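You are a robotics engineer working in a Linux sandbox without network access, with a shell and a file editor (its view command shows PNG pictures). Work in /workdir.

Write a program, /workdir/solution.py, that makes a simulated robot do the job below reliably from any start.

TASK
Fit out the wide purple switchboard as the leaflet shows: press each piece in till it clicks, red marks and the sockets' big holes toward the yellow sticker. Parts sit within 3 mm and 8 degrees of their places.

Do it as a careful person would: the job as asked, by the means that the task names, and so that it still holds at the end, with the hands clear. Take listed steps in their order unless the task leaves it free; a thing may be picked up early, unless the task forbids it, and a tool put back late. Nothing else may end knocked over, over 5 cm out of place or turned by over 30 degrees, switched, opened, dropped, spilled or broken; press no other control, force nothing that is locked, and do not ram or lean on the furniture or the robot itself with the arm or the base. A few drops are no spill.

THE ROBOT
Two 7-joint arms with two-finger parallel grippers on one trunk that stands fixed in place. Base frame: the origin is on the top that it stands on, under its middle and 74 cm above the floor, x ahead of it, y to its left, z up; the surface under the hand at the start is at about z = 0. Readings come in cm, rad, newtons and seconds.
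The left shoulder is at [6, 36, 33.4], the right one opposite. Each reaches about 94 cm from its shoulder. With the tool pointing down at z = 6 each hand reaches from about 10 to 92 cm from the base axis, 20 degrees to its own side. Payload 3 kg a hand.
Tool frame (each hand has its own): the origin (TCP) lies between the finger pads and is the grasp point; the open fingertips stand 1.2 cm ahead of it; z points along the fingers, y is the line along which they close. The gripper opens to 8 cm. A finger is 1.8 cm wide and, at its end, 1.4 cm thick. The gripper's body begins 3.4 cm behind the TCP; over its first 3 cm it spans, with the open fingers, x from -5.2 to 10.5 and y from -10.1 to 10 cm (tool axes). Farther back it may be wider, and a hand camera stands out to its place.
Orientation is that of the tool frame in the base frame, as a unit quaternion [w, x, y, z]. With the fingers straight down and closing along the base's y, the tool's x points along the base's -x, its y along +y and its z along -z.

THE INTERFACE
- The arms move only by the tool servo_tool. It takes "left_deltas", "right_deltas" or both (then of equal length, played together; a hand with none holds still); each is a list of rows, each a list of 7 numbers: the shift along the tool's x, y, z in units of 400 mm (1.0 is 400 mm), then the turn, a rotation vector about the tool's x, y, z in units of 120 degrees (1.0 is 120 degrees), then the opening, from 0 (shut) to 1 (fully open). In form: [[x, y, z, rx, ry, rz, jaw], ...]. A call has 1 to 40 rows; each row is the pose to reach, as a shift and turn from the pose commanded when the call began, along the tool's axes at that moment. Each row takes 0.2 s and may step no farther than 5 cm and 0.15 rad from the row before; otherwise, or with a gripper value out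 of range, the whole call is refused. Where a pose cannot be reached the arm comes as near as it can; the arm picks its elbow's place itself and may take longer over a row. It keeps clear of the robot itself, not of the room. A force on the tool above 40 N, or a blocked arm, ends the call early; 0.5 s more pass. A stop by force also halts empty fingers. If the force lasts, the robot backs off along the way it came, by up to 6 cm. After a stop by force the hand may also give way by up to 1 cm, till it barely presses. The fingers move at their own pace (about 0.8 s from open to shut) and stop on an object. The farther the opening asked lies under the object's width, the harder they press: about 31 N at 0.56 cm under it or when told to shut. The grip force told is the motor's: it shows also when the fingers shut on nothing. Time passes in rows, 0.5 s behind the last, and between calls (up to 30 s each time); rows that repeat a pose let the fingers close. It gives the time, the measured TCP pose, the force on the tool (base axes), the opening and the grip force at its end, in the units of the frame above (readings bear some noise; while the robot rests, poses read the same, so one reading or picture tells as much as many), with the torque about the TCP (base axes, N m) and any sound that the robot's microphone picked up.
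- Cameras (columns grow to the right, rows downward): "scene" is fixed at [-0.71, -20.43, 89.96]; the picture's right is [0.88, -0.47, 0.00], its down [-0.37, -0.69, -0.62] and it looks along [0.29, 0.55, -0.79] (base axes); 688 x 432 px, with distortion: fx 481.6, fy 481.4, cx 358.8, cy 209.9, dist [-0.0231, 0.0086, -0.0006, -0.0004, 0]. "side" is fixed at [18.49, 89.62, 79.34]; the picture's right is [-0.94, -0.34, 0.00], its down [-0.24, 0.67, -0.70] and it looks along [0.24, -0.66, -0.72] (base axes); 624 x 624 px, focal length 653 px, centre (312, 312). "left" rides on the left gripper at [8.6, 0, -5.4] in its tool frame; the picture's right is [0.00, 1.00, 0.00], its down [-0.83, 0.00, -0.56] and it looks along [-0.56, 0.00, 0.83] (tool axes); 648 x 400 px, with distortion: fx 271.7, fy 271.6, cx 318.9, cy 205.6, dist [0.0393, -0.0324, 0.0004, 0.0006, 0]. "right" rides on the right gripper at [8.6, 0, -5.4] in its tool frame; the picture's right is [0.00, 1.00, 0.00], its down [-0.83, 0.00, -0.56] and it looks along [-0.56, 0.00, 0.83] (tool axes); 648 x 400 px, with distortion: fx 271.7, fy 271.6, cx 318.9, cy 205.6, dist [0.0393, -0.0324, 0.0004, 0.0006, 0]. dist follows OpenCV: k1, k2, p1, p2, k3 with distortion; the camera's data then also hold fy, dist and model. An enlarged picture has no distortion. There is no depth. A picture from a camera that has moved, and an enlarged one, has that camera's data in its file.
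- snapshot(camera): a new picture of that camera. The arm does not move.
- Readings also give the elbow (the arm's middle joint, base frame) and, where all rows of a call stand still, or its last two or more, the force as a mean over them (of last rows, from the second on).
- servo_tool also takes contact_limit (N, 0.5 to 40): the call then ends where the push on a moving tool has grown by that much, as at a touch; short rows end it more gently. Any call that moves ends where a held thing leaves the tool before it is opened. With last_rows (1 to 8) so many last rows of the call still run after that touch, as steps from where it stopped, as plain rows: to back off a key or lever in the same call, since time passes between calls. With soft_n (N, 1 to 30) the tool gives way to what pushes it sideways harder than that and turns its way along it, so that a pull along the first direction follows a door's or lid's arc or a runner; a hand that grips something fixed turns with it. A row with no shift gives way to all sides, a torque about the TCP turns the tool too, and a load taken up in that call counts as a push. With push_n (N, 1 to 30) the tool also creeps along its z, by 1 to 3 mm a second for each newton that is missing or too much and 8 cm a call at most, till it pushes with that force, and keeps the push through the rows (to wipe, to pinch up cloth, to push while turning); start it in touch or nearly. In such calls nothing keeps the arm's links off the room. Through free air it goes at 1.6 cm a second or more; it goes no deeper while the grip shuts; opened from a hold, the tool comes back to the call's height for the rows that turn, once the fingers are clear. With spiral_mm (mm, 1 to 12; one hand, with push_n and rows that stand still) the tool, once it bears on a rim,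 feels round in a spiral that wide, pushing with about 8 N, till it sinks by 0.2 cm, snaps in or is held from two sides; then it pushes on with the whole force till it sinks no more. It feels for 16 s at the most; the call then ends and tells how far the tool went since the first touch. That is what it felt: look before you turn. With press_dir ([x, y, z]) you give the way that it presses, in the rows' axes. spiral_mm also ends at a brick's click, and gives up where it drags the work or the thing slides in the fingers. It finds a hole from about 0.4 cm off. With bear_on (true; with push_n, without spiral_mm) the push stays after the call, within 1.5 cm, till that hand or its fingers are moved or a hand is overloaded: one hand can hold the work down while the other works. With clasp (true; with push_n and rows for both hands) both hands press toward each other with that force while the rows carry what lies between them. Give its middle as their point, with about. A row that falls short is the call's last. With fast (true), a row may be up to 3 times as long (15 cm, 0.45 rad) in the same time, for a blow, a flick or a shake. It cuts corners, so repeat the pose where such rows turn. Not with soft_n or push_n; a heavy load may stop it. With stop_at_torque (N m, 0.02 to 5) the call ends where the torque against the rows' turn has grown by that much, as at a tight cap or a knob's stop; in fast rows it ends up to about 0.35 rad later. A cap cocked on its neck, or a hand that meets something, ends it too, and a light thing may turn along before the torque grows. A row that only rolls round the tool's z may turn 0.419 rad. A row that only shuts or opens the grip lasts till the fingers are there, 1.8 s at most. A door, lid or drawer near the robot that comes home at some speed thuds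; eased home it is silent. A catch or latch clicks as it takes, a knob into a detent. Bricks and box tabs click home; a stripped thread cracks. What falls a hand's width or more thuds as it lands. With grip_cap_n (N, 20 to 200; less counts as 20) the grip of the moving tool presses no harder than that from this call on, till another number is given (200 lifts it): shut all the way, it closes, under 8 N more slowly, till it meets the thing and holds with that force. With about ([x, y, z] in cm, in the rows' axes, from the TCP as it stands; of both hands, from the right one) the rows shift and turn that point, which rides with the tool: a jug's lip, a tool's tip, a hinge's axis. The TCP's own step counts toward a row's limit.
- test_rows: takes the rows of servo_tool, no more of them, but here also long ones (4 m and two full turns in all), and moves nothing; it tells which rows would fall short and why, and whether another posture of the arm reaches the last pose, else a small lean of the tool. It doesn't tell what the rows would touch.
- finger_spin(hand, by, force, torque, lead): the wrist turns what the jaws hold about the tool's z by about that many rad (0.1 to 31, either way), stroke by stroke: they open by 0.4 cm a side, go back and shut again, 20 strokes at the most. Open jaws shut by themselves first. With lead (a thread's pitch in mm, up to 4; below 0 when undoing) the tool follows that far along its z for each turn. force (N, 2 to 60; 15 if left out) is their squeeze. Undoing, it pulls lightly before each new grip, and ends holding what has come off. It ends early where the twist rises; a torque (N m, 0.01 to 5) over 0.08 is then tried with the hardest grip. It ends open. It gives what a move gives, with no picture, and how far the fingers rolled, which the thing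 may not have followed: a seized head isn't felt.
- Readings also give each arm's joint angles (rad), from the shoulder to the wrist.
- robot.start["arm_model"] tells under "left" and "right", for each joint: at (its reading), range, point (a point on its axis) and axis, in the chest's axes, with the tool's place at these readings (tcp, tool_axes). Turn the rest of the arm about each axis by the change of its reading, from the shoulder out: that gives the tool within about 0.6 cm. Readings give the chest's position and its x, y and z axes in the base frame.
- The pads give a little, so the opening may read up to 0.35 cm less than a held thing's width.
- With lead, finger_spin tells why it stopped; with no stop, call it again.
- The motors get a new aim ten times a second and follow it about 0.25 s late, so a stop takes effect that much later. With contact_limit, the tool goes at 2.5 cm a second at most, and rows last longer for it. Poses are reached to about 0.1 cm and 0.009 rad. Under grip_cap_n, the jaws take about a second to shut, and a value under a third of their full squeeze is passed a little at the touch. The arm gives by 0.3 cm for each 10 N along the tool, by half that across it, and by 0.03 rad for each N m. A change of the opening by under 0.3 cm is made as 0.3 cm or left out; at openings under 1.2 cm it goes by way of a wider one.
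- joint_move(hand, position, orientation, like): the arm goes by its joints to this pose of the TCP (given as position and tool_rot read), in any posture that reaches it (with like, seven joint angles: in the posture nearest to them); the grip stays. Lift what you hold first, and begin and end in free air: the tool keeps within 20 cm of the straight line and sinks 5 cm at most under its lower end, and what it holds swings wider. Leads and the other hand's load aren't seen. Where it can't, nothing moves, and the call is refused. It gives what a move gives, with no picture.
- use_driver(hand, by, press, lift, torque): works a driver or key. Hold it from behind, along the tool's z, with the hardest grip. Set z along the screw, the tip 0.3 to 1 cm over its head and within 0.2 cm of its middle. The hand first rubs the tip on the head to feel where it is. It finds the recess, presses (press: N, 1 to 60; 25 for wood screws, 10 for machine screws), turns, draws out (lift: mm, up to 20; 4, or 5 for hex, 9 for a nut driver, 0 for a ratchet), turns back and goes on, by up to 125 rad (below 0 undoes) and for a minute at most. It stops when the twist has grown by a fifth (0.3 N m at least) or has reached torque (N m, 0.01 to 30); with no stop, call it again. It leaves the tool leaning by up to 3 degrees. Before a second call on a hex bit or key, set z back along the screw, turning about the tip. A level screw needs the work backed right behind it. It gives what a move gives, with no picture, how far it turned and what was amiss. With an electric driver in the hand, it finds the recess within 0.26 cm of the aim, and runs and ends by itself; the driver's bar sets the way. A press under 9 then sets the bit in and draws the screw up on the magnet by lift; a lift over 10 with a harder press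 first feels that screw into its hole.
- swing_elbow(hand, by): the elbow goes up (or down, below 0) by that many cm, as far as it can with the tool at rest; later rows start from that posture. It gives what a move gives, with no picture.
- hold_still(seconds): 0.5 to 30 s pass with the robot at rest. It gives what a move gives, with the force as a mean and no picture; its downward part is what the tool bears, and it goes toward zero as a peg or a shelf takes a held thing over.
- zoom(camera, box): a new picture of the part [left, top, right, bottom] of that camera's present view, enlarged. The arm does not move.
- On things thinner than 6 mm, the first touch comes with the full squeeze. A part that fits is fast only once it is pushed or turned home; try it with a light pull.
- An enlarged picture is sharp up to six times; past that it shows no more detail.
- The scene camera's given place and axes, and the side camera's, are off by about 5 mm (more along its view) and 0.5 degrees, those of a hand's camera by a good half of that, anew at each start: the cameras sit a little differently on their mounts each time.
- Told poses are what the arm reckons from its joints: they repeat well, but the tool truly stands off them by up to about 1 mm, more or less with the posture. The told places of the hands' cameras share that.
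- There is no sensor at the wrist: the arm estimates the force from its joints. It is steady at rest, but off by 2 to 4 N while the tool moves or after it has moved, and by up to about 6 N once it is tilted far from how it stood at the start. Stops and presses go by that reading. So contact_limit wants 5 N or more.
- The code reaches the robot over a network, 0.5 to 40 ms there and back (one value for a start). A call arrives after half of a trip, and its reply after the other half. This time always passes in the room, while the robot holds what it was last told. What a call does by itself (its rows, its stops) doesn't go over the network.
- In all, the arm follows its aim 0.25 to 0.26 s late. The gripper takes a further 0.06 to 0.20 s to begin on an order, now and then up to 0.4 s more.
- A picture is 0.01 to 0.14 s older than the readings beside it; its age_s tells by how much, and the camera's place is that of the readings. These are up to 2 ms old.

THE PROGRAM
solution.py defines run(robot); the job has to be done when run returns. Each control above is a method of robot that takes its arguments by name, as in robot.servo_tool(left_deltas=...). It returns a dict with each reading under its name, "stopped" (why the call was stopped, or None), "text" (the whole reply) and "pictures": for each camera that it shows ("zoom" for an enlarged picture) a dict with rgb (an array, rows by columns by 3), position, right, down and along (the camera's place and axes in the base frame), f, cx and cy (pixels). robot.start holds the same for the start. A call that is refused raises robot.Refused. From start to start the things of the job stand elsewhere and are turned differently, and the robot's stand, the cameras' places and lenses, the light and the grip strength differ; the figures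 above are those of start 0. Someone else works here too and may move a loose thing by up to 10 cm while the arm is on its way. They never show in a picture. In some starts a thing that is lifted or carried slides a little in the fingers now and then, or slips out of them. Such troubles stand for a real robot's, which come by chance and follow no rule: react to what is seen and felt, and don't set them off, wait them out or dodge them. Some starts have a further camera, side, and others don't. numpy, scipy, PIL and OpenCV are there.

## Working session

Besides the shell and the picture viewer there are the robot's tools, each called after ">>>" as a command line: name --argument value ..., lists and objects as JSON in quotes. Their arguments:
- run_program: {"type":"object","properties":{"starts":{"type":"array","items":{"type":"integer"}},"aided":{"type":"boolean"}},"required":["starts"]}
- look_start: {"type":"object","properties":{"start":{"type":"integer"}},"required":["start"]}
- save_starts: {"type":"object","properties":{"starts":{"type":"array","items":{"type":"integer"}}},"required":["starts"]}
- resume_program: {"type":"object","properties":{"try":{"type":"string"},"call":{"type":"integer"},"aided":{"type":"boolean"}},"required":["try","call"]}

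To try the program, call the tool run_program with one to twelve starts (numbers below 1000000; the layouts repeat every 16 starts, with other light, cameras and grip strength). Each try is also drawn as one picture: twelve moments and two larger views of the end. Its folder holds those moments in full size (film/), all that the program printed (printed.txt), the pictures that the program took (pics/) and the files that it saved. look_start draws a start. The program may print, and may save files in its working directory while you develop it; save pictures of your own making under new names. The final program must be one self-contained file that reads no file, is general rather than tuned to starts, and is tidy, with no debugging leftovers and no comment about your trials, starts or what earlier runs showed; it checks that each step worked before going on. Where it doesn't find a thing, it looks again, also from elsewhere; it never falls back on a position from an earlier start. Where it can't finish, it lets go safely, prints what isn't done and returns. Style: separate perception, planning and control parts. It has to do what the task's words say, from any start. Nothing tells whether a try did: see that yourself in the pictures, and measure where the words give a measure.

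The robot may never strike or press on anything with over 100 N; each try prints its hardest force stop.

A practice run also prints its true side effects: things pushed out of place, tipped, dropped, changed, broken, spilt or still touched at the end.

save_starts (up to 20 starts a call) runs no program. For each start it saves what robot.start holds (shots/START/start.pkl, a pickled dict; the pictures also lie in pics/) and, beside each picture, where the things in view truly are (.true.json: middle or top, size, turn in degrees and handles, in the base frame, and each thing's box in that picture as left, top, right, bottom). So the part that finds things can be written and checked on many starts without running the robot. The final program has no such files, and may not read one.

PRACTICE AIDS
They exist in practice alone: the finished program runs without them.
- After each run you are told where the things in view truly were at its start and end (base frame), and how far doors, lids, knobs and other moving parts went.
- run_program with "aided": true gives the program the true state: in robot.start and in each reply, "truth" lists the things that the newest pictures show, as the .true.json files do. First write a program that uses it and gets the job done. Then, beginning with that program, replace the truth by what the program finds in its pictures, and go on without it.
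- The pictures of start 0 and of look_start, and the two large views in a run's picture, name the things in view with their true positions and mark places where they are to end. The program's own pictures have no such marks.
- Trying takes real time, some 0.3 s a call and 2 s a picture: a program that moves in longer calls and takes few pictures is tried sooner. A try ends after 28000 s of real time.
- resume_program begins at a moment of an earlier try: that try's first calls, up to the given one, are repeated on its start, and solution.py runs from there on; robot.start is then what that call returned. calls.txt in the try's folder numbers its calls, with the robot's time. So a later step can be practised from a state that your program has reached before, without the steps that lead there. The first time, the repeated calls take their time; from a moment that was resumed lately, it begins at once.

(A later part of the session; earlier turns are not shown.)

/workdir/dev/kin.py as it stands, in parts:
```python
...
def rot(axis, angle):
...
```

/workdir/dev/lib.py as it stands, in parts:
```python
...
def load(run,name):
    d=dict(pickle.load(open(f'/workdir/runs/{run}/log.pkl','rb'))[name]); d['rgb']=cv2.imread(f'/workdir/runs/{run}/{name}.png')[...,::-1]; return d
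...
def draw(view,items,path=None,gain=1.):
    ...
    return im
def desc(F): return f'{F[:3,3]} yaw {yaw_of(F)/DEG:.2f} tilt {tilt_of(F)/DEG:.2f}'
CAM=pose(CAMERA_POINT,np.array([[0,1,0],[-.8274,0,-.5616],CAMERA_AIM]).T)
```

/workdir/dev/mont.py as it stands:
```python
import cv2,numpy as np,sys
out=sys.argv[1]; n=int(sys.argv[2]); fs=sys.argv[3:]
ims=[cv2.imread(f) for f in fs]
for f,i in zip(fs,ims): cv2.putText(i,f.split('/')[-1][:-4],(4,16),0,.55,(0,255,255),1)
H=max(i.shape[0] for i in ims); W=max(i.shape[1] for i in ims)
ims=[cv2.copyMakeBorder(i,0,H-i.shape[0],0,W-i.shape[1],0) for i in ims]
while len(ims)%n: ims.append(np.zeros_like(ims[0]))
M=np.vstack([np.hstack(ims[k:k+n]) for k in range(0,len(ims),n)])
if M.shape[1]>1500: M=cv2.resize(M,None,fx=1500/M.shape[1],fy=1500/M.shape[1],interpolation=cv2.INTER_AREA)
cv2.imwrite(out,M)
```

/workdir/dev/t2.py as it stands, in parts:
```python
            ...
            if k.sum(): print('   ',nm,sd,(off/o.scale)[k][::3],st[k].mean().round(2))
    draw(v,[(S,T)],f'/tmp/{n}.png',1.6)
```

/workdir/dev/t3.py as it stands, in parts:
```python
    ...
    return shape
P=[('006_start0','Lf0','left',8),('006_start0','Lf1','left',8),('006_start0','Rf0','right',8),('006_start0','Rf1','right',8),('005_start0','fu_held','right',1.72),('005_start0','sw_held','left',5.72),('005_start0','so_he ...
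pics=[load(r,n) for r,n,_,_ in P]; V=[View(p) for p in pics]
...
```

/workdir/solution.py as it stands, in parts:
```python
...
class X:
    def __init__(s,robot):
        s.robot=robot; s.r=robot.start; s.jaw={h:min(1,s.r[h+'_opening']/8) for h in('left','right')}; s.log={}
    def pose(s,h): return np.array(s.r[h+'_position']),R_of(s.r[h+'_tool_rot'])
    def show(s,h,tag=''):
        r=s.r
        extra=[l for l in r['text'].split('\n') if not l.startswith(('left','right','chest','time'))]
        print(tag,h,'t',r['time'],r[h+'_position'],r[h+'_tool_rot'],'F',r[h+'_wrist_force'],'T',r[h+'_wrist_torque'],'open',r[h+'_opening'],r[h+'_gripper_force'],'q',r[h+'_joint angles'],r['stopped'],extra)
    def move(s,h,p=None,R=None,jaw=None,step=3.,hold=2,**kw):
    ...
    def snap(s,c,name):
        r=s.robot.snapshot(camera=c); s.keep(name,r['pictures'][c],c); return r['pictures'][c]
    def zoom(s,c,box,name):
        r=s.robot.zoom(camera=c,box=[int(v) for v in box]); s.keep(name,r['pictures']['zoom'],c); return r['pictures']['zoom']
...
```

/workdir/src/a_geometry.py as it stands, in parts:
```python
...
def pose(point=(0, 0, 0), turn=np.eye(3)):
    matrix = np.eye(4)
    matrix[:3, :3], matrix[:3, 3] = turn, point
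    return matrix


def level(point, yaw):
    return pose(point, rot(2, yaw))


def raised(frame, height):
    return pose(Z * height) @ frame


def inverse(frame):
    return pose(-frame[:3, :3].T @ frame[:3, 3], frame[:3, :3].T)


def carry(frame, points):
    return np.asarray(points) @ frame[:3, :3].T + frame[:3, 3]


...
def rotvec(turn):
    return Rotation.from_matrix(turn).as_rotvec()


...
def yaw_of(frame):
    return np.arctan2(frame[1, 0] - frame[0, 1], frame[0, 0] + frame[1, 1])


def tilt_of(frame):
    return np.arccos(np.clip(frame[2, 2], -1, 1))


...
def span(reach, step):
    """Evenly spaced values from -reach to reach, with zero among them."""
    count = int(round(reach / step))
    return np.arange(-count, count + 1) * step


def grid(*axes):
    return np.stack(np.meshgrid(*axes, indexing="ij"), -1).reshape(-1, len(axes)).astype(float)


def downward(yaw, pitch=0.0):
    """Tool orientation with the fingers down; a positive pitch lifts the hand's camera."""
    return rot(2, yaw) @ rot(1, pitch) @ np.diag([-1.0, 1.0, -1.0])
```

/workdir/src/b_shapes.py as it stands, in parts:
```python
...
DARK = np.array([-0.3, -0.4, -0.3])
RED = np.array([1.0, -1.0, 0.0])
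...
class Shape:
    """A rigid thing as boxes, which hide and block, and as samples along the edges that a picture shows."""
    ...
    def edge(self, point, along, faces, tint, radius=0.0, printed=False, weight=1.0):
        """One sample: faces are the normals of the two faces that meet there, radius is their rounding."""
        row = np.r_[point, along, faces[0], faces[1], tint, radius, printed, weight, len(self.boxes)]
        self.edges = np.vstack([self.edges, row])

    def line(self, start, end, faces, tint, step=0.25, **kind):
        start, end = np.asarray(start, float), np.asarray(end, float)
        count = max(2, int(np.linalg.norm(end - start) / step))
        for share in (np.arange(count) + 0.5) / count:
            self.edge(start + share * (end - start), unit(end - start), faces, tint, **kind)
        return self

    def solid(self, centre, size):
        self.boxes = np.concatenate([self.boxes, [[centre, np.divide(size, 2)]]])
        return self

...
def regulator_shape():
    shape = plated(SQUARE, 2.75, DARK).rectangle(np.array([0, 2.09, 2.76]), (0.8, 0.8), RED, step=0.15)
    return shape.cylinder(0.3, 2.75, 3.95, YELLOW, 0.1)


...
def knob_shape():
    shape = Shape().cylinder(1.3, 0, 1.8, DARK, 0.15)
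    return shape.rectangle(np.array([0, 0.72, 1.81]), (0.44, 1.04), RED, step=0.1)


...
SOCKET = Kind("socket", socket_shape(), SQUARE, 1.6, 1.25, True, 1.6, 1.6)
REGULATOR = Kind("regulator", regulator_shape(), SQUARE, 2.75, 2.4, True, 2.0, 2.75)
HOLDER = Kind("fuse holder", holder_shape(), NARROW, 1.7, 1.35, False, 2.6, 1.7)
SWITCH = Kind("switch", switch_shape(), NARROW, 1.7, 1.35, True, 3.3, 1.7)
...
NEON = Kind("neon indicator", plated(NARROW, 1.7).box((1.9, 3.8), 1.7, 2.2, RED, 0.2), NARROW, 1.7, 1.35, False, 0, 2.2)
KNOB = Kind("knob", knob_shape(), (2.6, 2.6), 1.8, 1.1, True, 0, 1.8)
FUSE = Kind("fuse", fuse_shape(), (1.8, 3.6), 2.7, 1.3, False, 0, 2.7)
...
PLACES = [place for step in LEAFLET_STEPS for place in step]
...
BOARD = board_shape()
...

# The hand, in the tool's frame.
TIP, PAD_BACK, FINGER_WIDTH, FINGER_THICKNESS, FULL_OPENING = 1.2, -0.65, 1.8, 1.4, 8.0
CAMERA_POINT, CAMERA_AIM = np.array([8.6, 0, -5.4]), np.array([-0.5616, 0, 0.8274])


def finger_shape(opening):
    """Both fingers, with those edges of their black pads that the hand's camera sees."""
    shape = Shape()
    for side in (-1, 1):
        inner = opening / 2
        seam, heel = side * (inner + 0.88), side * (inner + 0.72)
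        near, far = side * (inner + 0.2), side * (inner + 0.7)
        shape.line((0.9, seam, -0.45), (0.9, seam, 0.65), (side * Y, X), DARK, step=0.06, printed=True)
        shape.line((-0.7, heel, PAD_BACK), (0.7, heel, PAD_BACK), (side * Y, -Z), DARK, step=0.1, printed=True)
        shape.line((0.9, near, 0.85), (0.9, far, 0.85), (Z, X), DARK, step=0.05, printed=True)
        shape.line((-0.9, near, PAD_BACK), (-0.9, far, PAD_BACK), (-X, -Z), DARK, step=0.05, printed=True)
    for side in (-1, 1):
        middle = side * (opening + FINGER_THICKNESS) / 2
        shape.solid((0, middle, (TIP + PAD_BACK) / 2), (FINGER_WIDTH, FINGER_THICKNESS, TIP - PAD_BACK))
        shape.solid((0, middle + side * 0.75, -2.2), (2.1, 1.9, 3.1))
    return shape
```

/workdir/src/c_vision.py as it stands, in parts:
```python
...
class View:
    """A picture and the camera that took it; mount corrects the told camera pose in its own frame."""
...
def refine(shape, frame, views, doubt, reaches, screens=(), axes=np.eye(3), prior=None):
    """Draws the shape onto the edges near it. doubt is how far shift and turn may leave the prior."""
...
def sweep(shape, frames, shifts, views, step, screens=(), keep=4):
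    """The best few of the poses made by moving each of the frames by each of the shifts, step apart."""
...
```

```bash
cd /workdir; python3 - <<'E'
import re
p='src/b_shapes.py'; s=open(p).read()
i=s.index("# The hand, in the tool's frame.")
s=s[:i]+'''# The hand, in the tool's frame.
TIP, FINGER_WIDTH, FINGER_THICKNESS, FULL_OPENING = 1.2, 1.8, 1.4, 8.0
CAMERA = pose((8.62, 0, -5.42), rot(1, -34.23 * DEG) @ rot(2, np.pi / 2))


def pad_shape(opening):
    """Those edges of the fingers' black pads that the hand's camera sees."""
    shape, half, back, front = Shape(), 0.837, -0.508, 1.055
    for side in (-1, 1):
        seam, heel, near, far = side * (opening / 2 + np.array([0.973, 0.827, 0.25, 0.65]))
        shape.line((half, seam, -0.4), (half, seam, 0.7), (side * Y, X), DARK, step=0.06, printed=True)
        shape.line((-0.7, heel, back), (0.7, heel, back), (side * Y, -Z), DARK, step=0.1, printed=True)
        shape.line((half, near, front), (half, far, front), (Z, X), DARK, step=0.04, printed=True)
        shape.line((-half, near, back), (-half, far, back), (-X, -Z), DARK, step=0.04, printed=True)
    return shape


def finger_boxes(opening):
    shape = Shape()
    for side in (-1, 1):
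        middle = side * (opening + FINGER_THICKNESS) / 2
        shape.solid((0, middle, 0.3), (FINGER_WIDTH, FINGER_THICKNESS, 1.8))
        shape.solid((0, middle + side * 0.75, -2.2), (2.1, 1.9, 3.2))
    return shape.boxes
'''
s=s.replace('''        row = np.r_[point, along, faces[0], faces[1], tint, radius, printed, weight, len(self.boxes)]
''','''        row = np.r_[point, along, faces[0], faces[1], tint, radius, printed, weight, len(self.boxes)]
''')
open(p,'w').write(s)
p='dev/lib.py'; s=open(p).read(); s=s[:s.index('CAM=pose')]+'CAM=CAMERA\n'; open(p,'w').write(s)
E
cd dev; cat > t5.py <<'E'
from lib import *
print(CAMERA)
def calib(views,opening):
    T=views[0].told@inverse(CAMERA); S=pad_shape(opening); doubt=[.3,.3,.3,.004,.004,.004]
    shifts=grid(span(.8,.1),span(.8,.1),[0])@views[0].told[:3,:3].T
    best=max((refine(S,F,views,doubt,[.25,.15,.08,.04,.04],prior=T) for F in sweep(S,[T],shifts,views,.1,keep=3)),key=lambda f:f.support)
    M=inverse(views[0].told)@T@inverse(best.frame)@views[0].told
    print(M[:3,3],rotvec(M[:3,:3])/DEG,best.support,best.seen); return M
M={}
t=time.time()
M['left']=calib([View(load('006_start0',n)) for n in('Lf0','Lf1')],8)
M['right']=calib([View(load('006_start0',n)) for n in('Rf0','Rf1')],8)
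print(time.time()-t)
calib([View(load('006_start0','Lf'))],8);calib([View(load('006_start0','Rf'))],8)
pickle.dump(M,open('mount1.pkl','wb'))
for n,k,h,yaw,z,op in[('so',SOCKET,'right',0,2.0,5.32),('fh',HOLDER,'right',0,2.1,5.74),('fr',REGULATOR,'right',90,3.1,5.5),('fu',FUSE,'right',90,2.7,1.72),('ne',NEON,'right',90,2.1,2.6),('sw',SWITCH,'left',0,2.1,5.72),('kn',KNOB,'right',90,2.,2.5)]:
    v=View(load('006_start0' if n=='kn' else '005_start0',n+'_held'),M[h]); T=v.told@inverse(CAMERA); sc=[(T,finger_boxes(op))]
    for y in (yaw,yaw+180):
        G=T@inverse(pose(Z*z,downward(y*DEG))); t=time.time()
        shifts=grid(span(.6,.15),[0],span(.6,.15))@T[:3,:3].T
        fs=[refine(k.shape,F,[v],[.5,.1,.5,.03,.15,.03],[.25,.15,.08,.04,.04],sc,axes=T[:3,:3],prior=G) for F in sweep(k.shape,[G],shifts,[v],.15,sc,keep=3)]
        f=max(fs,key=lambda f:f.support); D=inverse(G)@f.frame
        print(n,y,T[:3,:3].T@(f.frame[:3,3]-G[:3,3]),rotvec(T[:3,:3].T@f.frame[:3,:3]@G[:3,:3].T@T[:3,:3])/DEG,round(f.support,2),round(f.seen),np.sqrt(np.diag(f.spread)),round(time.time()-t,2))
        if y==yaw or f.support>bs: draw(v,[(k.shape,f.frame,sc)],f'/tmp/{n}.png',1.4); bs=f.support
E
python3 t5.py; python3 mont.py /tmp/m.png 3 /tmp/{so,fh,fr,fu,ne,sw,kn}.png
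```

```text
[[ 0.    -0.827 -0.563  8.62 ]
 [ 1.     0.     0.     0.   ]
 [ 0.    -0.563  0.827 -5.42 ]
 [ 0.     0.     0.     1.   ]]
[-0.308 -0.223  0.148] [ 0.016 -0.098 -0.106] 1.0 102.0
[0.13  0.145 0.262] [-0.008 -0.021 -0.066] 0.955999636883829 97.51196296215056
0.3052668571472168
[-0.316 -0.221  0.147] [ 0.027 -0.075 -0.116] 1.0 102.0
[0.12  0.137 0.257] [-0.033  0.006 -0.102] 0.9097809132992054 92.79765315651895
so 0 [0.033 0.002 0.024] [0.143 0.05  0.629] 0.81 86 [0.022 0.006 0.014 0.003 0.003 0.003] 0.09
so 180 [0.034 0.    0.024] [0.09  0.044 0.578] 0.65 69 [0.02  0.006 0.013 0.003 0.002 0.003] 0.09
fh 0 [0.001 0.022 0.442] [-0.66   2.252  0.419] 0.77 58 [0.025 0.018 0.019 0.011 0.005 0.014] 0.07
fh 180 [0.001 0.022 0.442] [-0.66   2.252  0.419] 0.77 58 [0.025 0.018 0.019 0.011 0.005 0.014] 0.07
fr 90 [ 0.012 -0.002  0.137] [ 0.089 -0.054  0.119] 0.76 78 [0.024 0.008 0.014 0.003 0.003 0.003] 0.08
fr 270 [ 0.017 -0.003  0.134] [ 0.084 -0.029  0.113] 0.79 81 [0.024 0.008 0.014 0.003 0.003 0.003] 0.08
fu 90 [-0.017 -0.011  0.058] [ 0.432  0.628 -0.051] 0.96 24 [0.052 0.031 0.032 0.008 0.009 0.019] 0.06
fu 270 [-0.017 -0.011  0.058] [ 0.432  0.628 -0.051] 0.96 24 [0.052 0.031 0.032 0.008 0.009 0.019] 0.06
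ne 90 [-0.22  -0.015  0.031] [-0.051 -0.656 -0.381] 0.81 66 [0.035 0.014 0.023 0.008 0.003 0.003] 0.08
ne 270 [-0.22  -0.015  0.031] [-0.051 -0.656 -0.381] 0.81 66 [0.035 0.014 0.023 0.008 0.003 0.003] 0.08
sw 0 [-0.001  0.004  0.058] [0.069 1.003 0.291] 0.78 56 [0.036 0.019 0.023 0.011 0.005 0.015] 0.07
sw 180 [-0.119  0.039  0.127] [0.112 0.432 0.352] 0.84 59 [0.06  0.016 0.036 0.008 0.006 0.012] 0.07
kn 90 [-0.104 -0.006  0.113] [ 0.262 -0.276  0.039] 0.71 43 [0.037 0.01  0.023 0.014 0.017 0.025] 0.07
kn 270 [-0.067 -0.004  0.091] [-0.03   0.755 -0.373] 0.97 58 [0.033 0.011 0.022 0.012 0.012 0.019] 0.07
```

View /tmp/m.png

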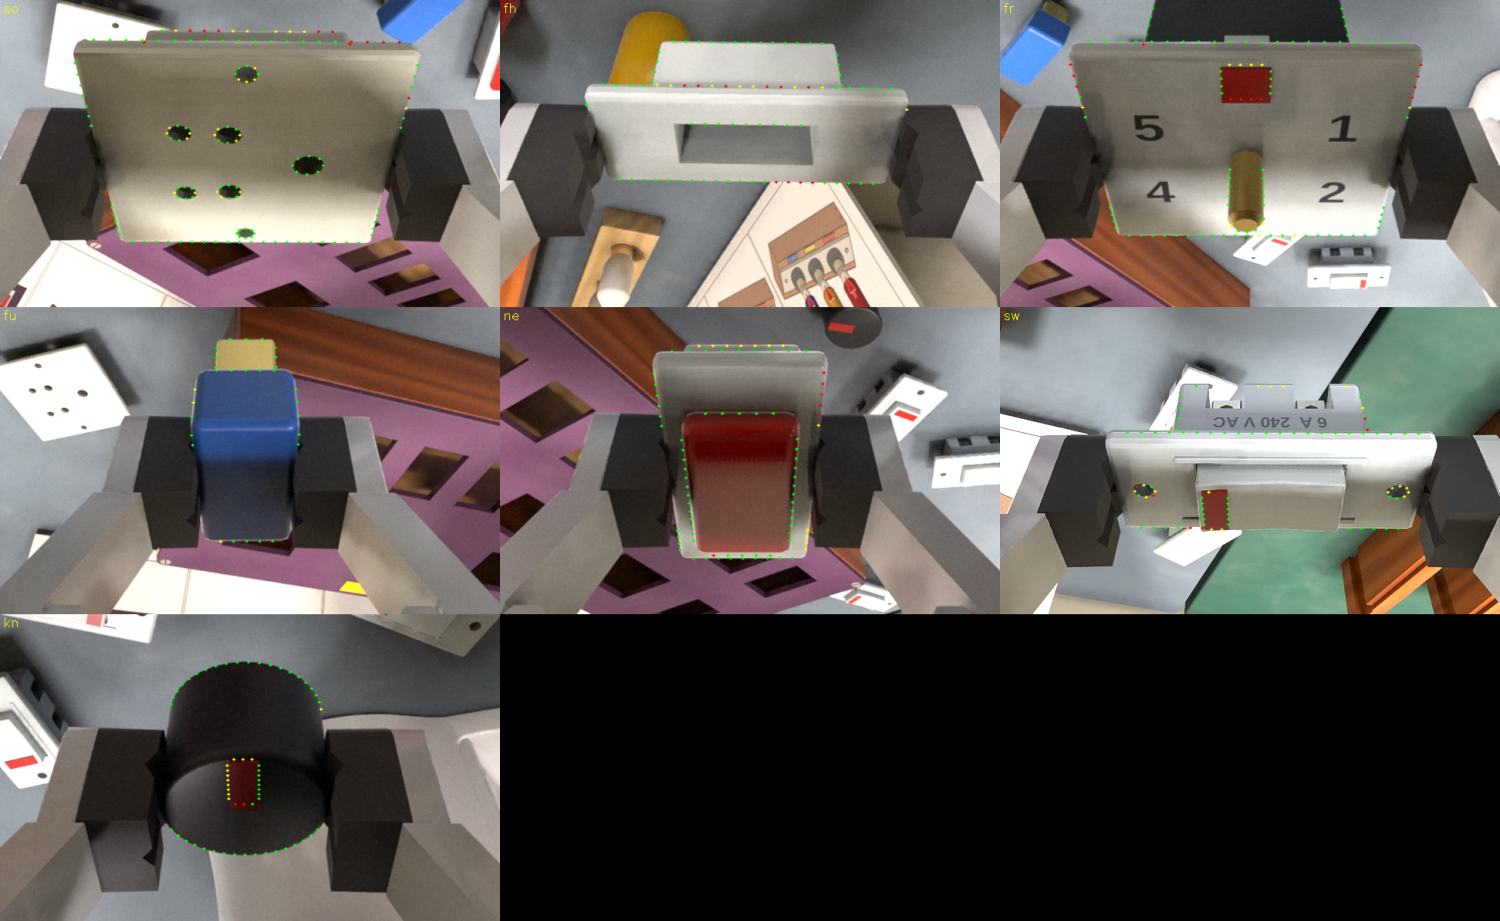

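```bash
cd /workdir; python3 - <<'E'
p='src/b_shapes.py'; s=open(p).read()
s=s.replace("shape.solid((0, middle, 0.3), (FINGER_WIDTH, FINGER_THICKNESS, 1.8))","shape.solid((0, middle + side * 0.12, 0.3), (1.7, FINGER_THICKNESS - 0.24, 1.6))")
s=s.replace("(0.8, 0.8), RED","(0.84, 0.84), RED").replace("np.array([0, 0.72, 1.81]), (0.44, 1.04)","np.array([0, 0.66, 1.81]), (0.4, 1.16)")
open(p,'w').write(s)
E
cat > dev/xbase.py <<'E'

import pickle,time
np.set_printoptions(precision=3,suppress=True,linewidth=170)
def desc(F): return f'{F[:3,3]} yaw {yaw_of(F)/DEG:.2f} tilt {tilt_of(F)/DEG:.2f}'
class XR:
    def __init__(s,robot):
        s.robot=robot; s.r=robot.start; s.jaw={h:min(1,s.r[h+'_opening']/8) for h in('left','right')}; s.log={}; s.M={h:np.eye(4) for h in s.jaw}
    def pose(s,h):
        q=s.r[h+'_tool_rot']; return pose(s.r[h+'_position'],Rotation.from_quat([*q[1:],q[0]]).as_matrix())
    def show(s,h,tag=''):
        r=s.r
        extra=[l for l in r['text'].split('\n') if not l.startswith(('left','right','chest','time'))]
        print(tag,h,'t',r['time'],r[h+'_position'],'F',r[h+'_wrist_force'],'T',r[h+'_wrist_torque'],'open',r[h+'_opening'],r[h+'_gripper_force'],r['stopped'],extra)
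    def shift(s,h,D,jaw=None,step=3.,hold=1,tag='',**kw):
        if jaw is not None: s.jaw[h]=jaw/8
        d=D[:3,3]; rv=rotvec(D[:3,:3])
        n=int(max(np.linalg.norm(d)/step,np.linalg.norm(rv)/.13))+1
        rows=[[*(d*min(k,n)/n/40),*(rv*min(k,n)/n/np.radians(120)),s.jaw[h]] for k in range(1,n+1+hold)]
        s.r=s.robot.servo_tool(**{h+'_deltas':[[float(v) for v in x] for x in rows]},**kw); s.show(h,tag)
    def move(s,h,T,**kw): s.shift(h,inverse(s.pose(h))@T,**kw)
    def look(s,h,P,name=None,pad=8):
        T=s.pose(h); C=T@CAMERA@s.M[h]; L=carry(inverse(C),np.atleast_2d(P)); u=L[:,:2]/L[:,2:]*271.7+(318.9,205.6)
        c=(u.min(0)+u.max(0))/2; e=(u.max(0)-u.min(0))/2+pad; k=min(1,max(e[0]/324,e[1]/200,1/6)); e=np.array([324,200])*k; c=np.clip(c,e,(648,400)-e)
        s.r=s.robot.zoom(camera=h,box=[int(round(v)) for v in(*(c-e),*(c+e))]); p=s.r['pictures']['zoom']
        if name:
            cv2.imwrite(name+'.png',p['rgb'][...,::-1]); d={k:v for k,v in p.items() if k!='rgb'}; d['cam']=h; d['opening']=s.r[h+'_opening']; d['truth']=s.r.get('truth'); s.log[name]=d; pickle.dump(s.log,open('log.pkl','wb'))
        return View(p,s.M[h])
    def calib(s,h):
        T=s.pose(h); views=[s.look(h,carry(T,grid((-1,1),(sd*3.8,sd*5.4),(-.7,1.2)))) for sd in(-1,1)]
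        T=views[0].told@inverse(CAMERA); S=pad_shape(s.r[h+'_opening']); doubt=[.3,.3,.3,.004,.004,.004]
        shifts=grid(span(.8,.1),span(.8,.1),[0])@views[0].told[:3,:3].T
        best=max((refine(S,F,views,doubt,[.25,.15,.08,.04,.04],prior=T) for F in sweep(S,[T],shifts,views,.1,keep=3)),key=lambda f:f.support)
        M=inverse(views[0].told)@T@inverse(best.frame)@views[0].told; s.M[h]=M
        print('calib',M[:3,3],rotvec(M[:3,:3])/DEG,best.support,best.seen)
    def corners(s,k,F,m=.5): return carry(F,grid((-k.size[0]/2-m,k.size[0]/2+m),(-k.size[1]/2-m,k.size[1]/2+m),(0,k.top)))
    def pick(s,h,k,p,yaw,gy,name,lift=12):
        F=level((*p,0),yaw*DEG); G=inverse(pose(Z*(k.top+(.4 if k not in(KNOB,FUSE) else 0.2)),downward(gy*DEG)))
        w=k.size[1 if gy%180==0 else 0]
        s.move(h,raised(F@inverse(G),8),jaw=min(8,w+1.6),hold=2)
        v=s.look(h,s.corners(k,F),name+'_pre')
        f=refine(k.shape,F,[v],[.5,.5,.1,.01,.01,.1],[.3,.2,.15,.08,.05]); print(name,desc(f.frame),f.support)
        F=level(f.frame[:3,3],yaw_of(f.frame))
        s.move(h,F@inverse(G),hold=2); s.shift(h,np.eye(4),jaw=0,tag='grip'); s.move(h,raised(s.pose(h),lift))
        return G
    def measure(s,h,k,G,B,pl,name):
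        T=s.pose(h); op=s.r[h+'_opening']
        v=s.look(h,s.corners(k,T@G),name+'_h'); T=v.told@inverse(CAMERA); sc=[(T,finger_boxes(op))]
        shifts=grid(span(.6,.15),[0],span(.6,.15))@T[:3,:3].T
        f=max([refine(k.shape,F,[v],[.5,.1,.5,.03,.15,.03],[.25,.15,.08,.04,.04],sc,axes=T[:3,:3],prior=T@G) for F in sweep(k.shape,[T@G],shifts,[v],.15,sc,keep=3)],key=lambda f:f.support)
        G=inverse(T)@f.frame
        v=s.look(h,carry(B,np.array([*pl.point[:2],0])+grid((-5,5),(-5,5),[0])),name+'_b'); T=v.told@inverse(CAMERA)
        sc=[(T,finger_boxes(op)),(T@G,k.shape.boxes)]+[(B@pose(q.point),q.kind.shape.boxes) for q in s.done]
        b=refine(BOARD,B,[v],[.5,.5,.5,.01,.01,.02],[.3,.15,.08,.05,.04],sc)
        E=inverse(b.frame@pose(pl.point))@T@G
        print(name,'hand',round(f.support,2),'board',desc(b.frame),round(b.support,2),round(b.seen),'ERR',E[:3,3],rotvec(E[:3,:3])/DEG)
        return T,G,b.frame,E
    done=[]
E
cat > /tmp/e.py <<'E'

def run(robot):
    x=XR(robot); h='right'; B=level((37.66,25.8,5),-93*DEG)
    x.move(h,pose((38,8,22),downward(0))); x.calib(h)
    def trial(k,p,yaw,gy,pl,name,offs):
        nonlocal B
        G=x.pick(h,k,p,yaw,gy,name)
        hover=2.5+(k.sink)
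        x.move(h,raised(B@pose(pl.point),hover)@inverse(G),hold=2)
        for i in range(2):
            T,G,B,E=x.measure(h,k,G,B,pl,f'{name}{i}')
            x.shift(h,inverse(T)@raised(B@pose(pl.point),hover)@inverse(G),hold=2,tag='align')
        T,G,B,E=x.measure(h,k,G,B,pl,f'{name}2')
        for j,o in enumerate(offs):
            goal=B@pose(np.array(pl.point)+(*o,k.sink+.4))@inverse(G)
            x.shift(h,inverse(T)@goal,hold=2,tag='near')
            T,G,B,E=x.measure(h,k,G,B,pl,f'{name}n{j}')
            x.shift(h,pose(Z*1.0),step=.15,hold=1,contact_limit=8,tag=f'DOWN {o}')
            T,G,B,E=x.measure(h,k,G,B,pl,f'{name}d{j}')
            if j<len(offs)-1:
                x.shift(h,pose(-Z*1.2),hold=2,tag='up'); T=x.look(h,T[:3,3]).told@inverse(CAMERA)
        x.shift(h,np.eye(4),jaw=k.size[1 if gy%180==0 else 0]+.9,tag='release')
        x.shift(h,pose(-Z*5),hold=1)
        x.look(h,x.corners(k,B@pose(pl.point),1.5),name+'_rest')
        top=B@pose(np.array(pl.point)+Z*(k.crown+TIP),downward(gy*DEG))
        x.move(h,raised(top,1.8),jaw=k.straddle,hold=4)
        for F in (10,15,20,25,30):
            x.move(h,raised(top,-1.2),step=.15,contact_limit=F if F==10 else 5,tag=f'PRESS {F}')
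            print('   above seat',x.pose(h)[2,3]-top[2,3])
        x.shift(h,pose(-Z*7),hold=1)
        v=x.look(h,x.corners(k,B@pose(pl.point),1.5),name+'_end')
        f=refine(k.shape,B@pose(pl.point),[v],[.2,.2,.5,.03,.03,.03],[.3,.15,.08,.04],[(B,BOARD.boxes)]); print('seated',(inverse(B@pose(pl.point))@f.frame)[:3,3],f.support)
        x.done.append(pl); x.shift(h,pose(-Z*4),hold=0)
    trial(SOCKET,(36.7,4.8),32,0,PLACES[1],'so',[(.3,0),(.2,0),(.1,0),(0,-.2),(0,-.1),(0,0)])
    trial(HOLDER,(45.2,-4.4),110-180,0,PLACES[9],'fh',[(.2,0),(-.1,0),(0,.1),(0,0)])
E
cat src/[abc]_*.py dev/xbase.py /tmp/e.py > solution.py
```

```text
(no output)
```

>>> run_program --starts '[0]' --aided true

```text
start 0: the program crashed; ended at 2 s after 2 calls; force stops 0; side effects: none; picture: runs/007_start0/film.png
truly, at the start (base frame, cm): wide purple switchboard middle [37.7, 25.7, 2.5], turned -93.0 degrees; clip-in switch middle [21.5, 39.4, 1.1], turned 59.0 degrees; clip-in switch middle [47.3, 49.3, 1.1], turned -97.0 degrees; clip-in switch middle [23.5, 32.2, 1.1], turned 116.0 degrees; clip-in switch middle [15.0, 25.2, 1.1], turned -74.0 degrees; clip-in switch middle [34.8, 48.4, 1.1], turned -159.0 degrees; clip-in blank middle [59.0, 53.4, 0.9], turned -113.0 degrees; neon indicator middle [21.4, 17.1, 1.1], turned 142.0 degrees; clip-in socket middle [25.5, 2.1, 0.8], turned 50.0 degrees; clip-in socket middle [36.7, 4.8, 0.8], turned 32.0 degrees; fan regulator middle [10.4, 9.7, 2.0], turned 147.0 degrees; fuse holder middle [45.2, -4.4, 0.9], turned 110.0 degrees; regulator knob middle [21.8, 25.5, 0.9], turned -139.0 degrees; blue fuse middle [23.3, 11.0, 1.4], turned -75.0 degrees; switchboard leaflet middle [61.9, 24.5, 13.3],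 turned -90.0 degrees; yellow lamp dome middle [44.0, -15.0, 2.9], turned -90.0 degrees
truly, at the end (base frame, cm): wide purple switchboard middle [37.7, 25.7, 2.5], turned -93.0 degrees; clip-in switch middle [21.5, 39.4, 1.1], turned 59.0 degrees; clip-in switch middle [47.3, 49.3, 1.1], turned -97.0 degrees; clip-in switch middle [23.5, 32.2, 1.1], turned 116.0 degrees; clip-in switch middle [15.0, 25.2, 1.1], turned -74.0 degrees; clip-in switch middle [34.8, 48.4, 1.1], turned -159.0 degrees; clip-in blank middle [59.0, 53.4, 0.9], turned -113.0 degrees; neon indicator middle [21.4, 17.1, 1.1], turned 142.0 degrees; clip-in socket middle [25.5, 2.1, 0.8], turned 50.0 degrees; clip-in socket middle [36.7, 4.8, 0.8], turned 32.0 degrees; fan regulator middle [10.4, 9.7, 2.0], turned 147.0 degrees; fuse holder middle [45.2, -4.4, 0.9], turned 110.0 degrees; regulator knob middle [21.8, 25.5, 0.9], turned -139.0 degrees; blue fuse middle [23.3, 11.0, 1.4], turned -75.0 degrees; red lamp dome middle [35.5, -15.0, 2.9], turned -90.0 degrees; yellow lamp dome middle [44.0, -15.0, 2.9], turned -90.0 degrees
 right t 1.6 [37.93, 7.96, 22.01] F [0.5, -1.2, 0.5] T [0.35, -0.07, 0.08] open 8.0 0.1 None []
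Traceback (most recent call last):
  File "solution.py", line 545, in run
    x.move(h,pose((38,8,22),downward(0))); x.calib(h)
                                           ~~~~~~~^^^
  File "solution.py", line 513, in calib
    T=s.pose(h); views=[s.look(h,carry(T,grid((-1,1),(sd*3.8,sd*5.4),(-.7,1.2)))) for sd in(-1,1)]
                        ~~~~~~^^^^^^^^^^^^^^^^^^^^^^^^^^^^^^^^^^^^^^^^^^^^^^^^^^^
  File "solution.py", line 506, in look
    T=s.pose(h); C=T@CAMERA@s.M[h]; L=carry(inverse(C),np.atleast_2d(P)); u=L[:,:2]/L[:,2:]*271.7+(318.9,205.6)
  File "solution.py", line 493, in pose
    q=s.r[h+'_tool_rot']; return pose(s.r[h+'_position'],Rotation.from_quat([*q[1:],q[0]]).as_matrix())
      ~~~^^^^^^^^^^^^^^^
KeyError: 'right_tool_rot'
```

```bash
cd /workdir; sed -i "s/s.r=s.robot.zoom(camera=h,box=\[int(round(v)) for v in(\*(c-e),\*(c+e))\]);/s.r={**s.r,**s.robot.zoom(camera=h,box=[int(round(v)) for v in(*(c-e),*(c+e))])};/" dev/xbase.py; cat src/[abc]_*.py dev/xbase.py /tmp/e.py > solution.py; grep -c '\*\*s.r' solution.py
```

```text
1
```

>>> run_program --starts '[0]' --aided true

```text
start 0: the program crashed; ended at 43 s after 68 calls; force stops 0; side effects: none; picture: runs/008_start0/film.png
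truly, at the start (base frame, cm): wide purple switchboard middle [37.7, 25.7, 2.5], turned -93.0 degrees; clip-in switch middle [21.5, 39.4, 1.1], turned 59.0 degrees; clip-in switch middle [47.3, 49.3, 1.1], turned -97.0 degrees; clip-in switch middle [23.5, 32.2, 1.1], turned 116.0 degrees; clip-in switch middle [15.0, 25.2, 1.1], turned -74.0 degrees; clip-in switch middle [34.8, 48.4, 1.1], turned -159.0 degrees; clip-in blank middle [59.0, 53.4, 0.9], turned -113.0 degrees; neon indicator middle [21.4, 17.1, 1.1], turned 142.0 degrees; clip-in socket middle [25.5, 2.1, 0.8], turned 50.0 degrees; clip-in socket middle [36.7, 4.8, 0.8], turned 32.0 degrees; fan regulator middle [10.4, 9.7, 2.0], turned 147.0 degrees; fuse holder middle [45.2, -4.4, 0.9], turned 110.0 degrees; regulator knob middle [21.8, 25.5, 0.9], turned -139.0 degrees; blue fuse middle [23.3, 11.0, 1.4], turned -75.0 degrees; switchboard leaflet middle [61.9, 24.5, 13.3], turned -90.0 degrees; yellow lamp dome middle [44.0, -15.0, 2.9], turned -90.0 degrees
truly, at the end (base frame, cm): wide purple switchboard middle [37.7, 25.7, 2.5], turned -93.0 degrees; clip-in switch middle [21.5, 39.4, 1.1], turned 59.0 degrees; clip-in switch middle [47.3, 49.3, 1.1], turned -97.0 degrees; clip-in switch middle [23.5, 32.2, 1.1], turned 116.0 degrees; clip-in switch middle [15.0, 25.2, 1.1], turned -74.0 degrees; clip-in switch middle [34.8, 48.4, 1.1], turned -159.0 degrees; clip-in blank middle [59.0, 53.4, 0.9], turned -113.0 degrees; neon indicator middle [21.4, 17.1, 1.1], turned 142.0 degrees; clip-in socket middle [25.5, 2.1, 0.8], turned 50.0 degrees; clip-in socket middle [40.5, 23.4, 5.8], turned -90.0 degrees; fan regulator middle [10.4, 9.7, 2.0], turned 147.0 degrees; fuse holder middle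 [45.2, -4.4, 0.9], turned 110.0 degrees; regulator knob middle [21.8, 25.5, 0.9], turned -139.0 degrees; blue fuse middle [23.3, 11.0, 1.4], turned -75.0 degrees; switchboard leaflet middle [61.9, 24.5, 13.3], turned -90.0 degrees; long side middle [50.0, 66.0, 2.0], turned -2.0 degrees
 tilt 0.12 1.0 85 ERR [ 0.473 -0.138  4.57 ] [-0.025 -0.012  3.441]
DOWN (0, -0.1) right t 34.9 [40.4, 23.3, 9.33] F [0.0, -2.0, 0.2] T [0.2, -0.15, 0.21] open 5.32 30.7 None []
sod4 hand 0.92 board [37.675 25.777  4.919] yaw -93.08 tilt 0.09 0.95 74 ERR [ 0.457 -0.14   3.588] [ 0.157 -0.048  3.394]
up right t 36.2 [40.38, 23.3, 10.56] F [-1.1, -1.1, 0.2] T [0.34, -0.36, 0.06] open 5.32 31.0 None []
near right t 36.9 [40.38, 23.3, 10.56] F [-0.7, -1.1, 0.2] T [0.34, -0.32, 0.06] open 5.32 31.6 None []
son5 hand 0.8 board [37.662 25.812  4.902] yaw -93.09 tilt 0.15 1.0 86 ERR [ 0.474 -0.167  4.792] [-0.086 -0.005  3.471]
DOWN (0, 0) right t 39.2 [40.47, 23.32, 9.57] F [-0.3, -1.4, 1.3] T [0.25, -0.15, 0.1] open 5.32 30.8 None []
sod5 hand 0.88 board [37.639 25.781  4.921] yaw -93.12 tilt 0.24 0.97 80 ERR [ 0.443 -0.102  3.825] [ 0.267 -0.114  3.415]
release right t 40.5 [40.46, 23.32, 9.58] F [-0.2, -1.3, 1.5] T [0.24, -0.15, 0.1] open 6.32 0.0 None []
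 right t 41.4 [40.42, 23.31, 12.5] F [0.1, -1.8, 0.3] T [0.21, 0.1, -0.07] open 6.32 0.1 None []
 right t 42.7 [40.43, 23.3, 12.48] F [-0.1, -1.7, 0.0] T [0.2, 0.08, -0.07] open 1.63 0.0 None []
Traceback (most recent call last):
  File "solution.py", line 575, in run
    trial(SOCKET,(36.7,4.8),32,0,PLACES[1],'so',[(.3,0),(.2,0),(.1,0),(0,-.2),(0,-.1),(0,0)])
    ~~~~~^^^^^^^^^^^^^^^^^^^^^^^^^^^^^^^^^^^^^^^^^^^^^^^^^^^^^^^^^^^^^^^^^^^^^^^^^^^^^^^^^^^^
  File "solution.py", line 569, in trial
    x.move(h,raised(top,-1.2),step=.15,contact_limit=F if F==10 else 5,tag=f'PRESS {F}')
    ~~~~~~^^^^^^^^^^^^^^^^^^^^^^^^^^^^^^^^^^^^^^^^^^^^^^^^^^^^^^^^^^^^^^^^^^^^^^^^^^^^^^
  File "solution.py", line 504, in move
    def move(s,h,T,**kw): s.shift(h,inverse(s.pose(h))@T,**kw)
                          ~~~~~~~^^^^^^^^^^^^^^^^^^^^^^^^^^^^^
  File "solution.py", line 503, in shift
    s.r=s.robot.servo_tool(**{h+'_deltas':[[float(v) for v in x] for x in rows]},**kw); s.show(h,tag)
        ~~~~~~~~~~~~~~~~~~^^^^^^^^^^^^^^^^^^^^^^^^^^^^^^^^^^^^^^^^^^^^^^^^^^^^^^^^^^^^
Refused: the rows must be a list of 1 to 40 entries
```

```bash
cd /workdir; head -24 runs/008_start0/printed.txt | cut -c1-200; cd runs/008_start0; python3 /workdir/dev/mont.py /tmp/m.png 2 so0_h.png so0_b.png so2_b.png so_rest.png
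```

```text
 right t 1.6 [37.93, 7.96, 22.01] F [0.5, -1.2, 0.5] T [0.35, -0.07, 0.08] open 8.0 0.1 None []
calib [0.122 0.148 0.261] [-0.004  0.008 -0.099] 1.0 102.0
 right t 3.6 [36.75, 4.79, 9.96] F [-0.3, 0.3, 0.8] T [0.13, -0.17, 0.07] open 7.0 0.0 None []
so [36.683  4.863 -0.082] yaw 31.68 tilt 0.05 0.9500110011209141
 right t 5.2 [36.72, 4.84, 1.98] F [-0.8, -0.8, 0.2] T [0.11, -0.28, -0.04] open 7.0 0.1 None []
grip right t 7.0 [36.73, 4.83, 1.98] F [-0.8, -0.7, 0.4] T [0.12, -0.27, -0.04] open 5.32 30.5 None []
 right t 8.5 [36.67, 4.84, 13.92] F [-0.3, -1.5, -1.0] T [0.22, -0.06, -0.17] open 5.32 30.7 None []
 right t 12.6 [40.43, 23.4, 9.7] F [0.0, -1.7, -0.1] T [0.2, -0.14, 0.21] open 5.32 30.7 None []
so0 hand 0.91 board [37.661 25.81   4.907] yaw -93.11 tilt 0.24 0.98 79 ERR [ 0.409 -0.11   3.999] [0.239 0.22  3.974]
align right t 13.5 [40.44, 23.35, 9.73] F [-1.5, -1.7, 0.4] T [0.15, -0.28, 0.21] open 5.32 31.1 None []
so1 hand 0.88 board [37.664 25.807  4.911] yaw -93.09 tilt 0.24 0.95 77 ERR [ 0.416 -0.102  3.976] [0.406 0.182 3.953]
align right t 14.4 [40.44, 23.35, 9.73] F [-1.4, -1.7, 0.6] T [0.15, -0.26, 0.2] open 5.32 31.3 None []
so2 hand 0.91 board [37.665 25.808  4.909] yaw -93.11 tilt 0.28 0.97 78 ERR [ 0.433 -0.103  3.976] [0.331 0.264 3.974]
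near right t 15.3 [40.45, 23.34, 9.51] F [-2.2, 0.2, 0.0] T [-0.1, -0.26, 0.28] open 5.32 31.2 None []
son0 hand 0.9 board [37.701 25.807  4.919] yaw -93.13 tilt 0.31 0.98 80 ERR [ 0.411 -0.099  3.764] [0.523 0.177 3.45 ]
DOWN (0.3, 0) right t 17.6 [40.45, 23.36, 8.52] F [-0.9, -1.3, 0.1] T [0.13, -0.14, 0.29] open 5.32 30.8 None []
sod0 hand 0.96 board [37.68  25.793  4.921] yaw -93.07 tilt 0.14 0.95 70 ERR [ 0.387 -0.111  2.761] [0.152 0.17  3.41 ]
up right t 18.9 [40.46, 23.37, 9.77] F [-0.8, 0.4, -1.5] T [-0.07, -0.27, 0.2] open 5.32 30.5 None []
near right t 19.6 [40.45, 23.37, 9.77] F [-0.8, 0.6, -1.6] T [-0.1, -0.27, 0.2] open 5.32 31.0 None []
son1 hand 0.9 board [37.672 25.812  4.909] yaw -93.10 tilt 0.22 0.97 79 ERR [ 0.411 -0.09   4.018] [0.241 0.012 3.416]
DOWN (0.2, 0) right t 21.9 [40.48, 23.32, 8.78] F [-1.3, -1.6, 0.6] T [0.07, -0.28, 0.27] open 5.32 31.0 None []
sod1 hand 0.89 board [37.659 25.776  4.916] yaw -93.05 tilt 0.11 0.95 73 ERR [ 0.439 -0.052  3.032] [ 0.107 -0.124  3.356]
up right t 23.3 [40.38, 23.31, 9.96] F [-1.0, -1.2, -1.2] T [0.22, -0.3, 0.05] open 5.32 30.9 None []
near right t 24.0 [40.38, 23.31, 9.95] F [-1.0, -1.0, -1.3] T [0.21, -0.3, 0.05] open 5.32 31.0 None []
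```

View /tmp/m.png

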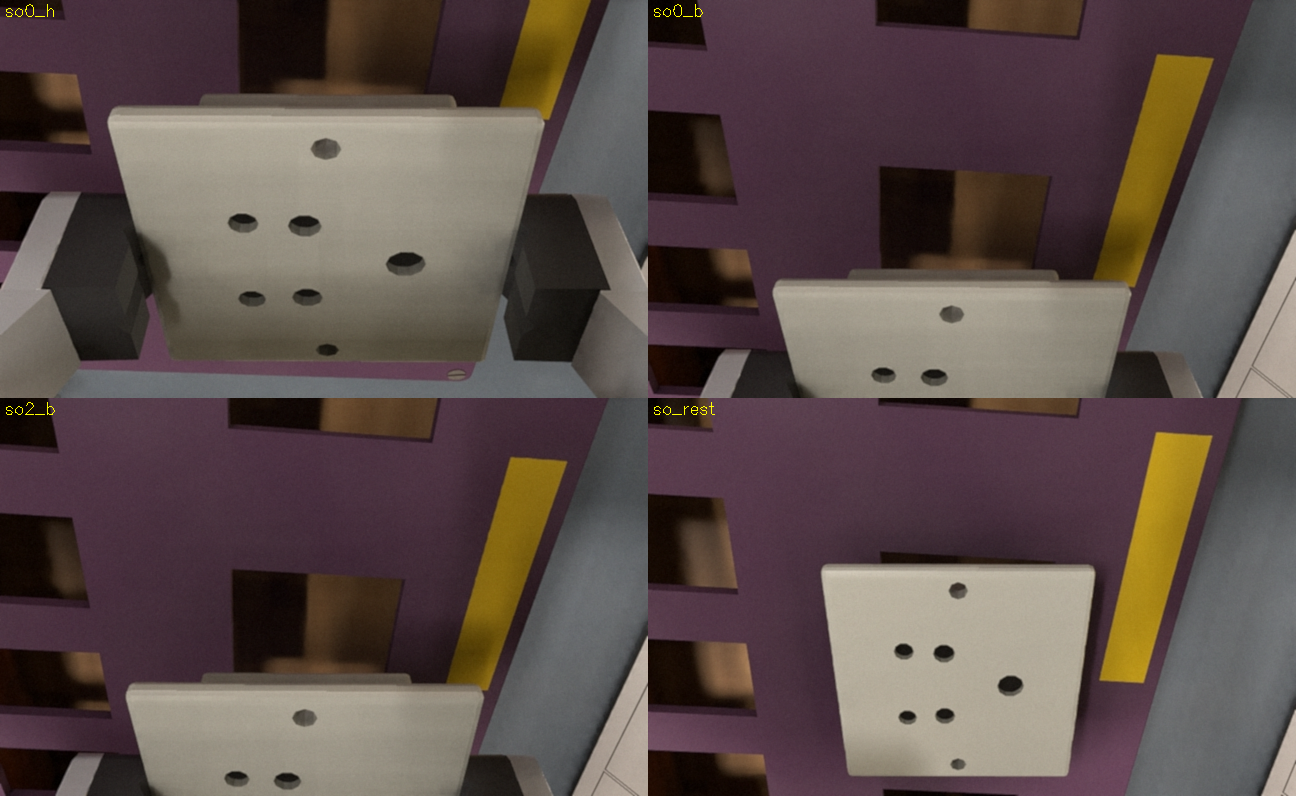

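```bash
cd /workdir; sed -i "s/trial(SOCKET,(36.7,4.8),32,0,/trial(SOCKET,(36.7,4.8),32,90,/; s/110-180,0,/110-180,180,/" /tmp/e.py;  cat src/[abc]_*.py dev/xbase.py /tmp/e.py > solution.py
```

```text
(no output)
```

>>> run_program --starts '[0]' --aided true

```text
start 0: the program ran to its end; ended at 104 s after 131 calls; force stops 0; side effects: none; picture: runs/009_start0/film.png
truly, at the start (base frame, cm): wide purple switchboard middle [37.7, 25.7, 2.5], turned -93.0 degrees; clip-in switch middle [21.5, 39.4, 1.1], turned 59.0 degrees; clip-in switch middle [47.3, 49.3, 1.1], turned -97.0 degrees; clip-in switch middle [23.5, 32.2, 1.1], turned 116.0 degrees; clip-in switch middle [15.0, 25.2, 1.1], turned -74.0 degrees; clip-in switch middle [34.8, 48.4, 1.1], turned -159.0 degrees; clip-in blank middle [59.0, 53.4, 0.9], turned -113.0 degrees; neon indicator middle [21.4, 17.1, 1.1], turned 142.0 degrees; clip-in socket middle [25.5, 2.1, 0.8], turned 50.0 degrees; clip-in socket middle [36.7, 4.8, 0.8], turned 32.0 degrees; fan regulator middle [10.4, 9.7, 2.0], turned 147.0 degrees; fuse holder middle [45.2, -4.4, 0.9], turned 110.0 degrees; regulator knob middle [21.8, 25.5, 0.9], turned -139.0 degrees; blue fuse middle [23.3, 11.0, 1.4], turned -75.0 degrees; switchboard leaflet middle [61.9, 24.5, 13.3], turned -90.0 degrees; yellow lamp dome middle [44.0, -15.0, 2.9], turned -90.0 degrees
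truly, at the end (base frame, cm): wide purple switchboard middle [37.5, 25.6, 2.5], turned -93.0 degrees; clip-in switch middle [21.5, 39.4, 1.1], turned 59.0 degrees; clip-in switch middle [47.3, 49.3, 1.1], turned -97.0 degrees; clip-in switch middle [23.5, 32.2, 1.1], turned 116.0 degrees; clip-in switch middle [15.0, 25.2, 1.1], turned -74.0 degrees; clip-in switch middle [34.8, 48.4, 1.1], turned -159.0 degrees; clip-in blank middle [59.0, 53.4, 0.9], turned -113.0 degrees; neon indicator middle [21.4, 17.1, 1.1], turned 142.0 degrees; clip-in socket middle [25.5, 2.1, 0.8], turned 50.0 degrees; clip-in socket middle [40.4, 23.6, 4.7], turned -93.0 degrees; fan regulator middle [10.4, 9.7, 2.0], turned 147.0 degrees; fuse holder middle [33.0, 15.1, 4.5], turned 87.0 degrees; regulator knob middle [21.8, 25.5, 0.9], turned -139.0 degrees; blue fuse middle [23.3, 11.0, 1.4], turned -75.0 degrees; switchboard leaflet middle [61.9, 24.5, 13.3], turned -90.0 degrees; red lamp dome middle [35.5, -15.0, 2.9], turned -90.0 degrees
F [-1.9, -0.5, 2.4] T [0.03, -0.23, -0.03] open 2.66 0.0 stopped in row 14 (right hand): the force on the tool changed by as much as was asked; the commanded pose now lies on the row's line, as far along as the tool got ["stopped in row 14 (right hand): the force on the tool changed by as much as was asked; the commanded pose now lies on the row's line, as far along as the tool got"]
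   above seat 0.15841092494934905
PRESS 15 right t 98.7 [33.06, 15.12, 6.59] F [-1.2, -0.2, 1.4] T [0.01, -0.18, -0.02] open 2.66 0.2 stopped in row 3 (right hand): the force on the tool changed by as much as was asked; the commanded pose now lies on the row's line, as far along as the tool got ["stopped in row 3 (right hand): the force on the tool changed by as much as was asked; the commanded pose now lies on the row's line, as far along as the tool got"]
   above seat 0.16841092494934884
PRESS 20 right t 99.8 [33.02, 15.15, 6.59] F [-1.7, -0.2, 1.9] T [0.08, -0.28, -0.03] open 2.66 0.1 stopped in row 3 (right hand): the force on the tool changed by as much as was asked; the commanded pose now lies on the row's line, as far along as the tool got ["stopped in row 3 (right hand): the force on the tool changed by as much as was asked; the commanded pose now lies on the row's line, as far along as the tool got"]
   above seat 0.16841092494934884
PRESS 25 right t 100.8 [33.03, 15.15, 6.59] F [-0.3, -0.5, 1.5] T [0.13, -0.16, -0.05] open 2.66 0.0 stopped in row 3 (right hand): the force on the tool changed by as much as was asked; the commanded pose now lies on the row's line, as far along as the tool got ["stopped in row 3 (right hand): the force on the tool changed by as much as was asked; the commanded pose now lies on the row's line, as far along as the tool got"]
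   above seat 0.16841092494934884
PRESS 30 right t 101.9 [33.03, 15.15, 6.58] F [-0.7, -1.5, 1.1] T [0.2, -0.2, -0.04] open 2.66 0.0 stopped in row 3 (right hand): the force on the tool changed by as much as was asked; the commanded pose now lies on the row's line, as far along as the tool got ["stopped in row 3 (right hand): the force on the tool changed by as much as was asked; the commanded pose now lies on the row's line, as far along as the tool got"]
   above seat 0.15841092494934905
 right t 103.2 [32.97, 15.11, 13.61] F [0.3, 1.6, -1.5] T [-0.06, -0.12, 0.09] open 2.66 0.2 None []
seated [0.004 0.012 0.015] 1.0
 right t 104.2 [32.95, 15.1, 17.56] F [-0.2, -1.9, 0.1] T [0.4, -0.32, 0.17] open 2.66 0.0 None []
```

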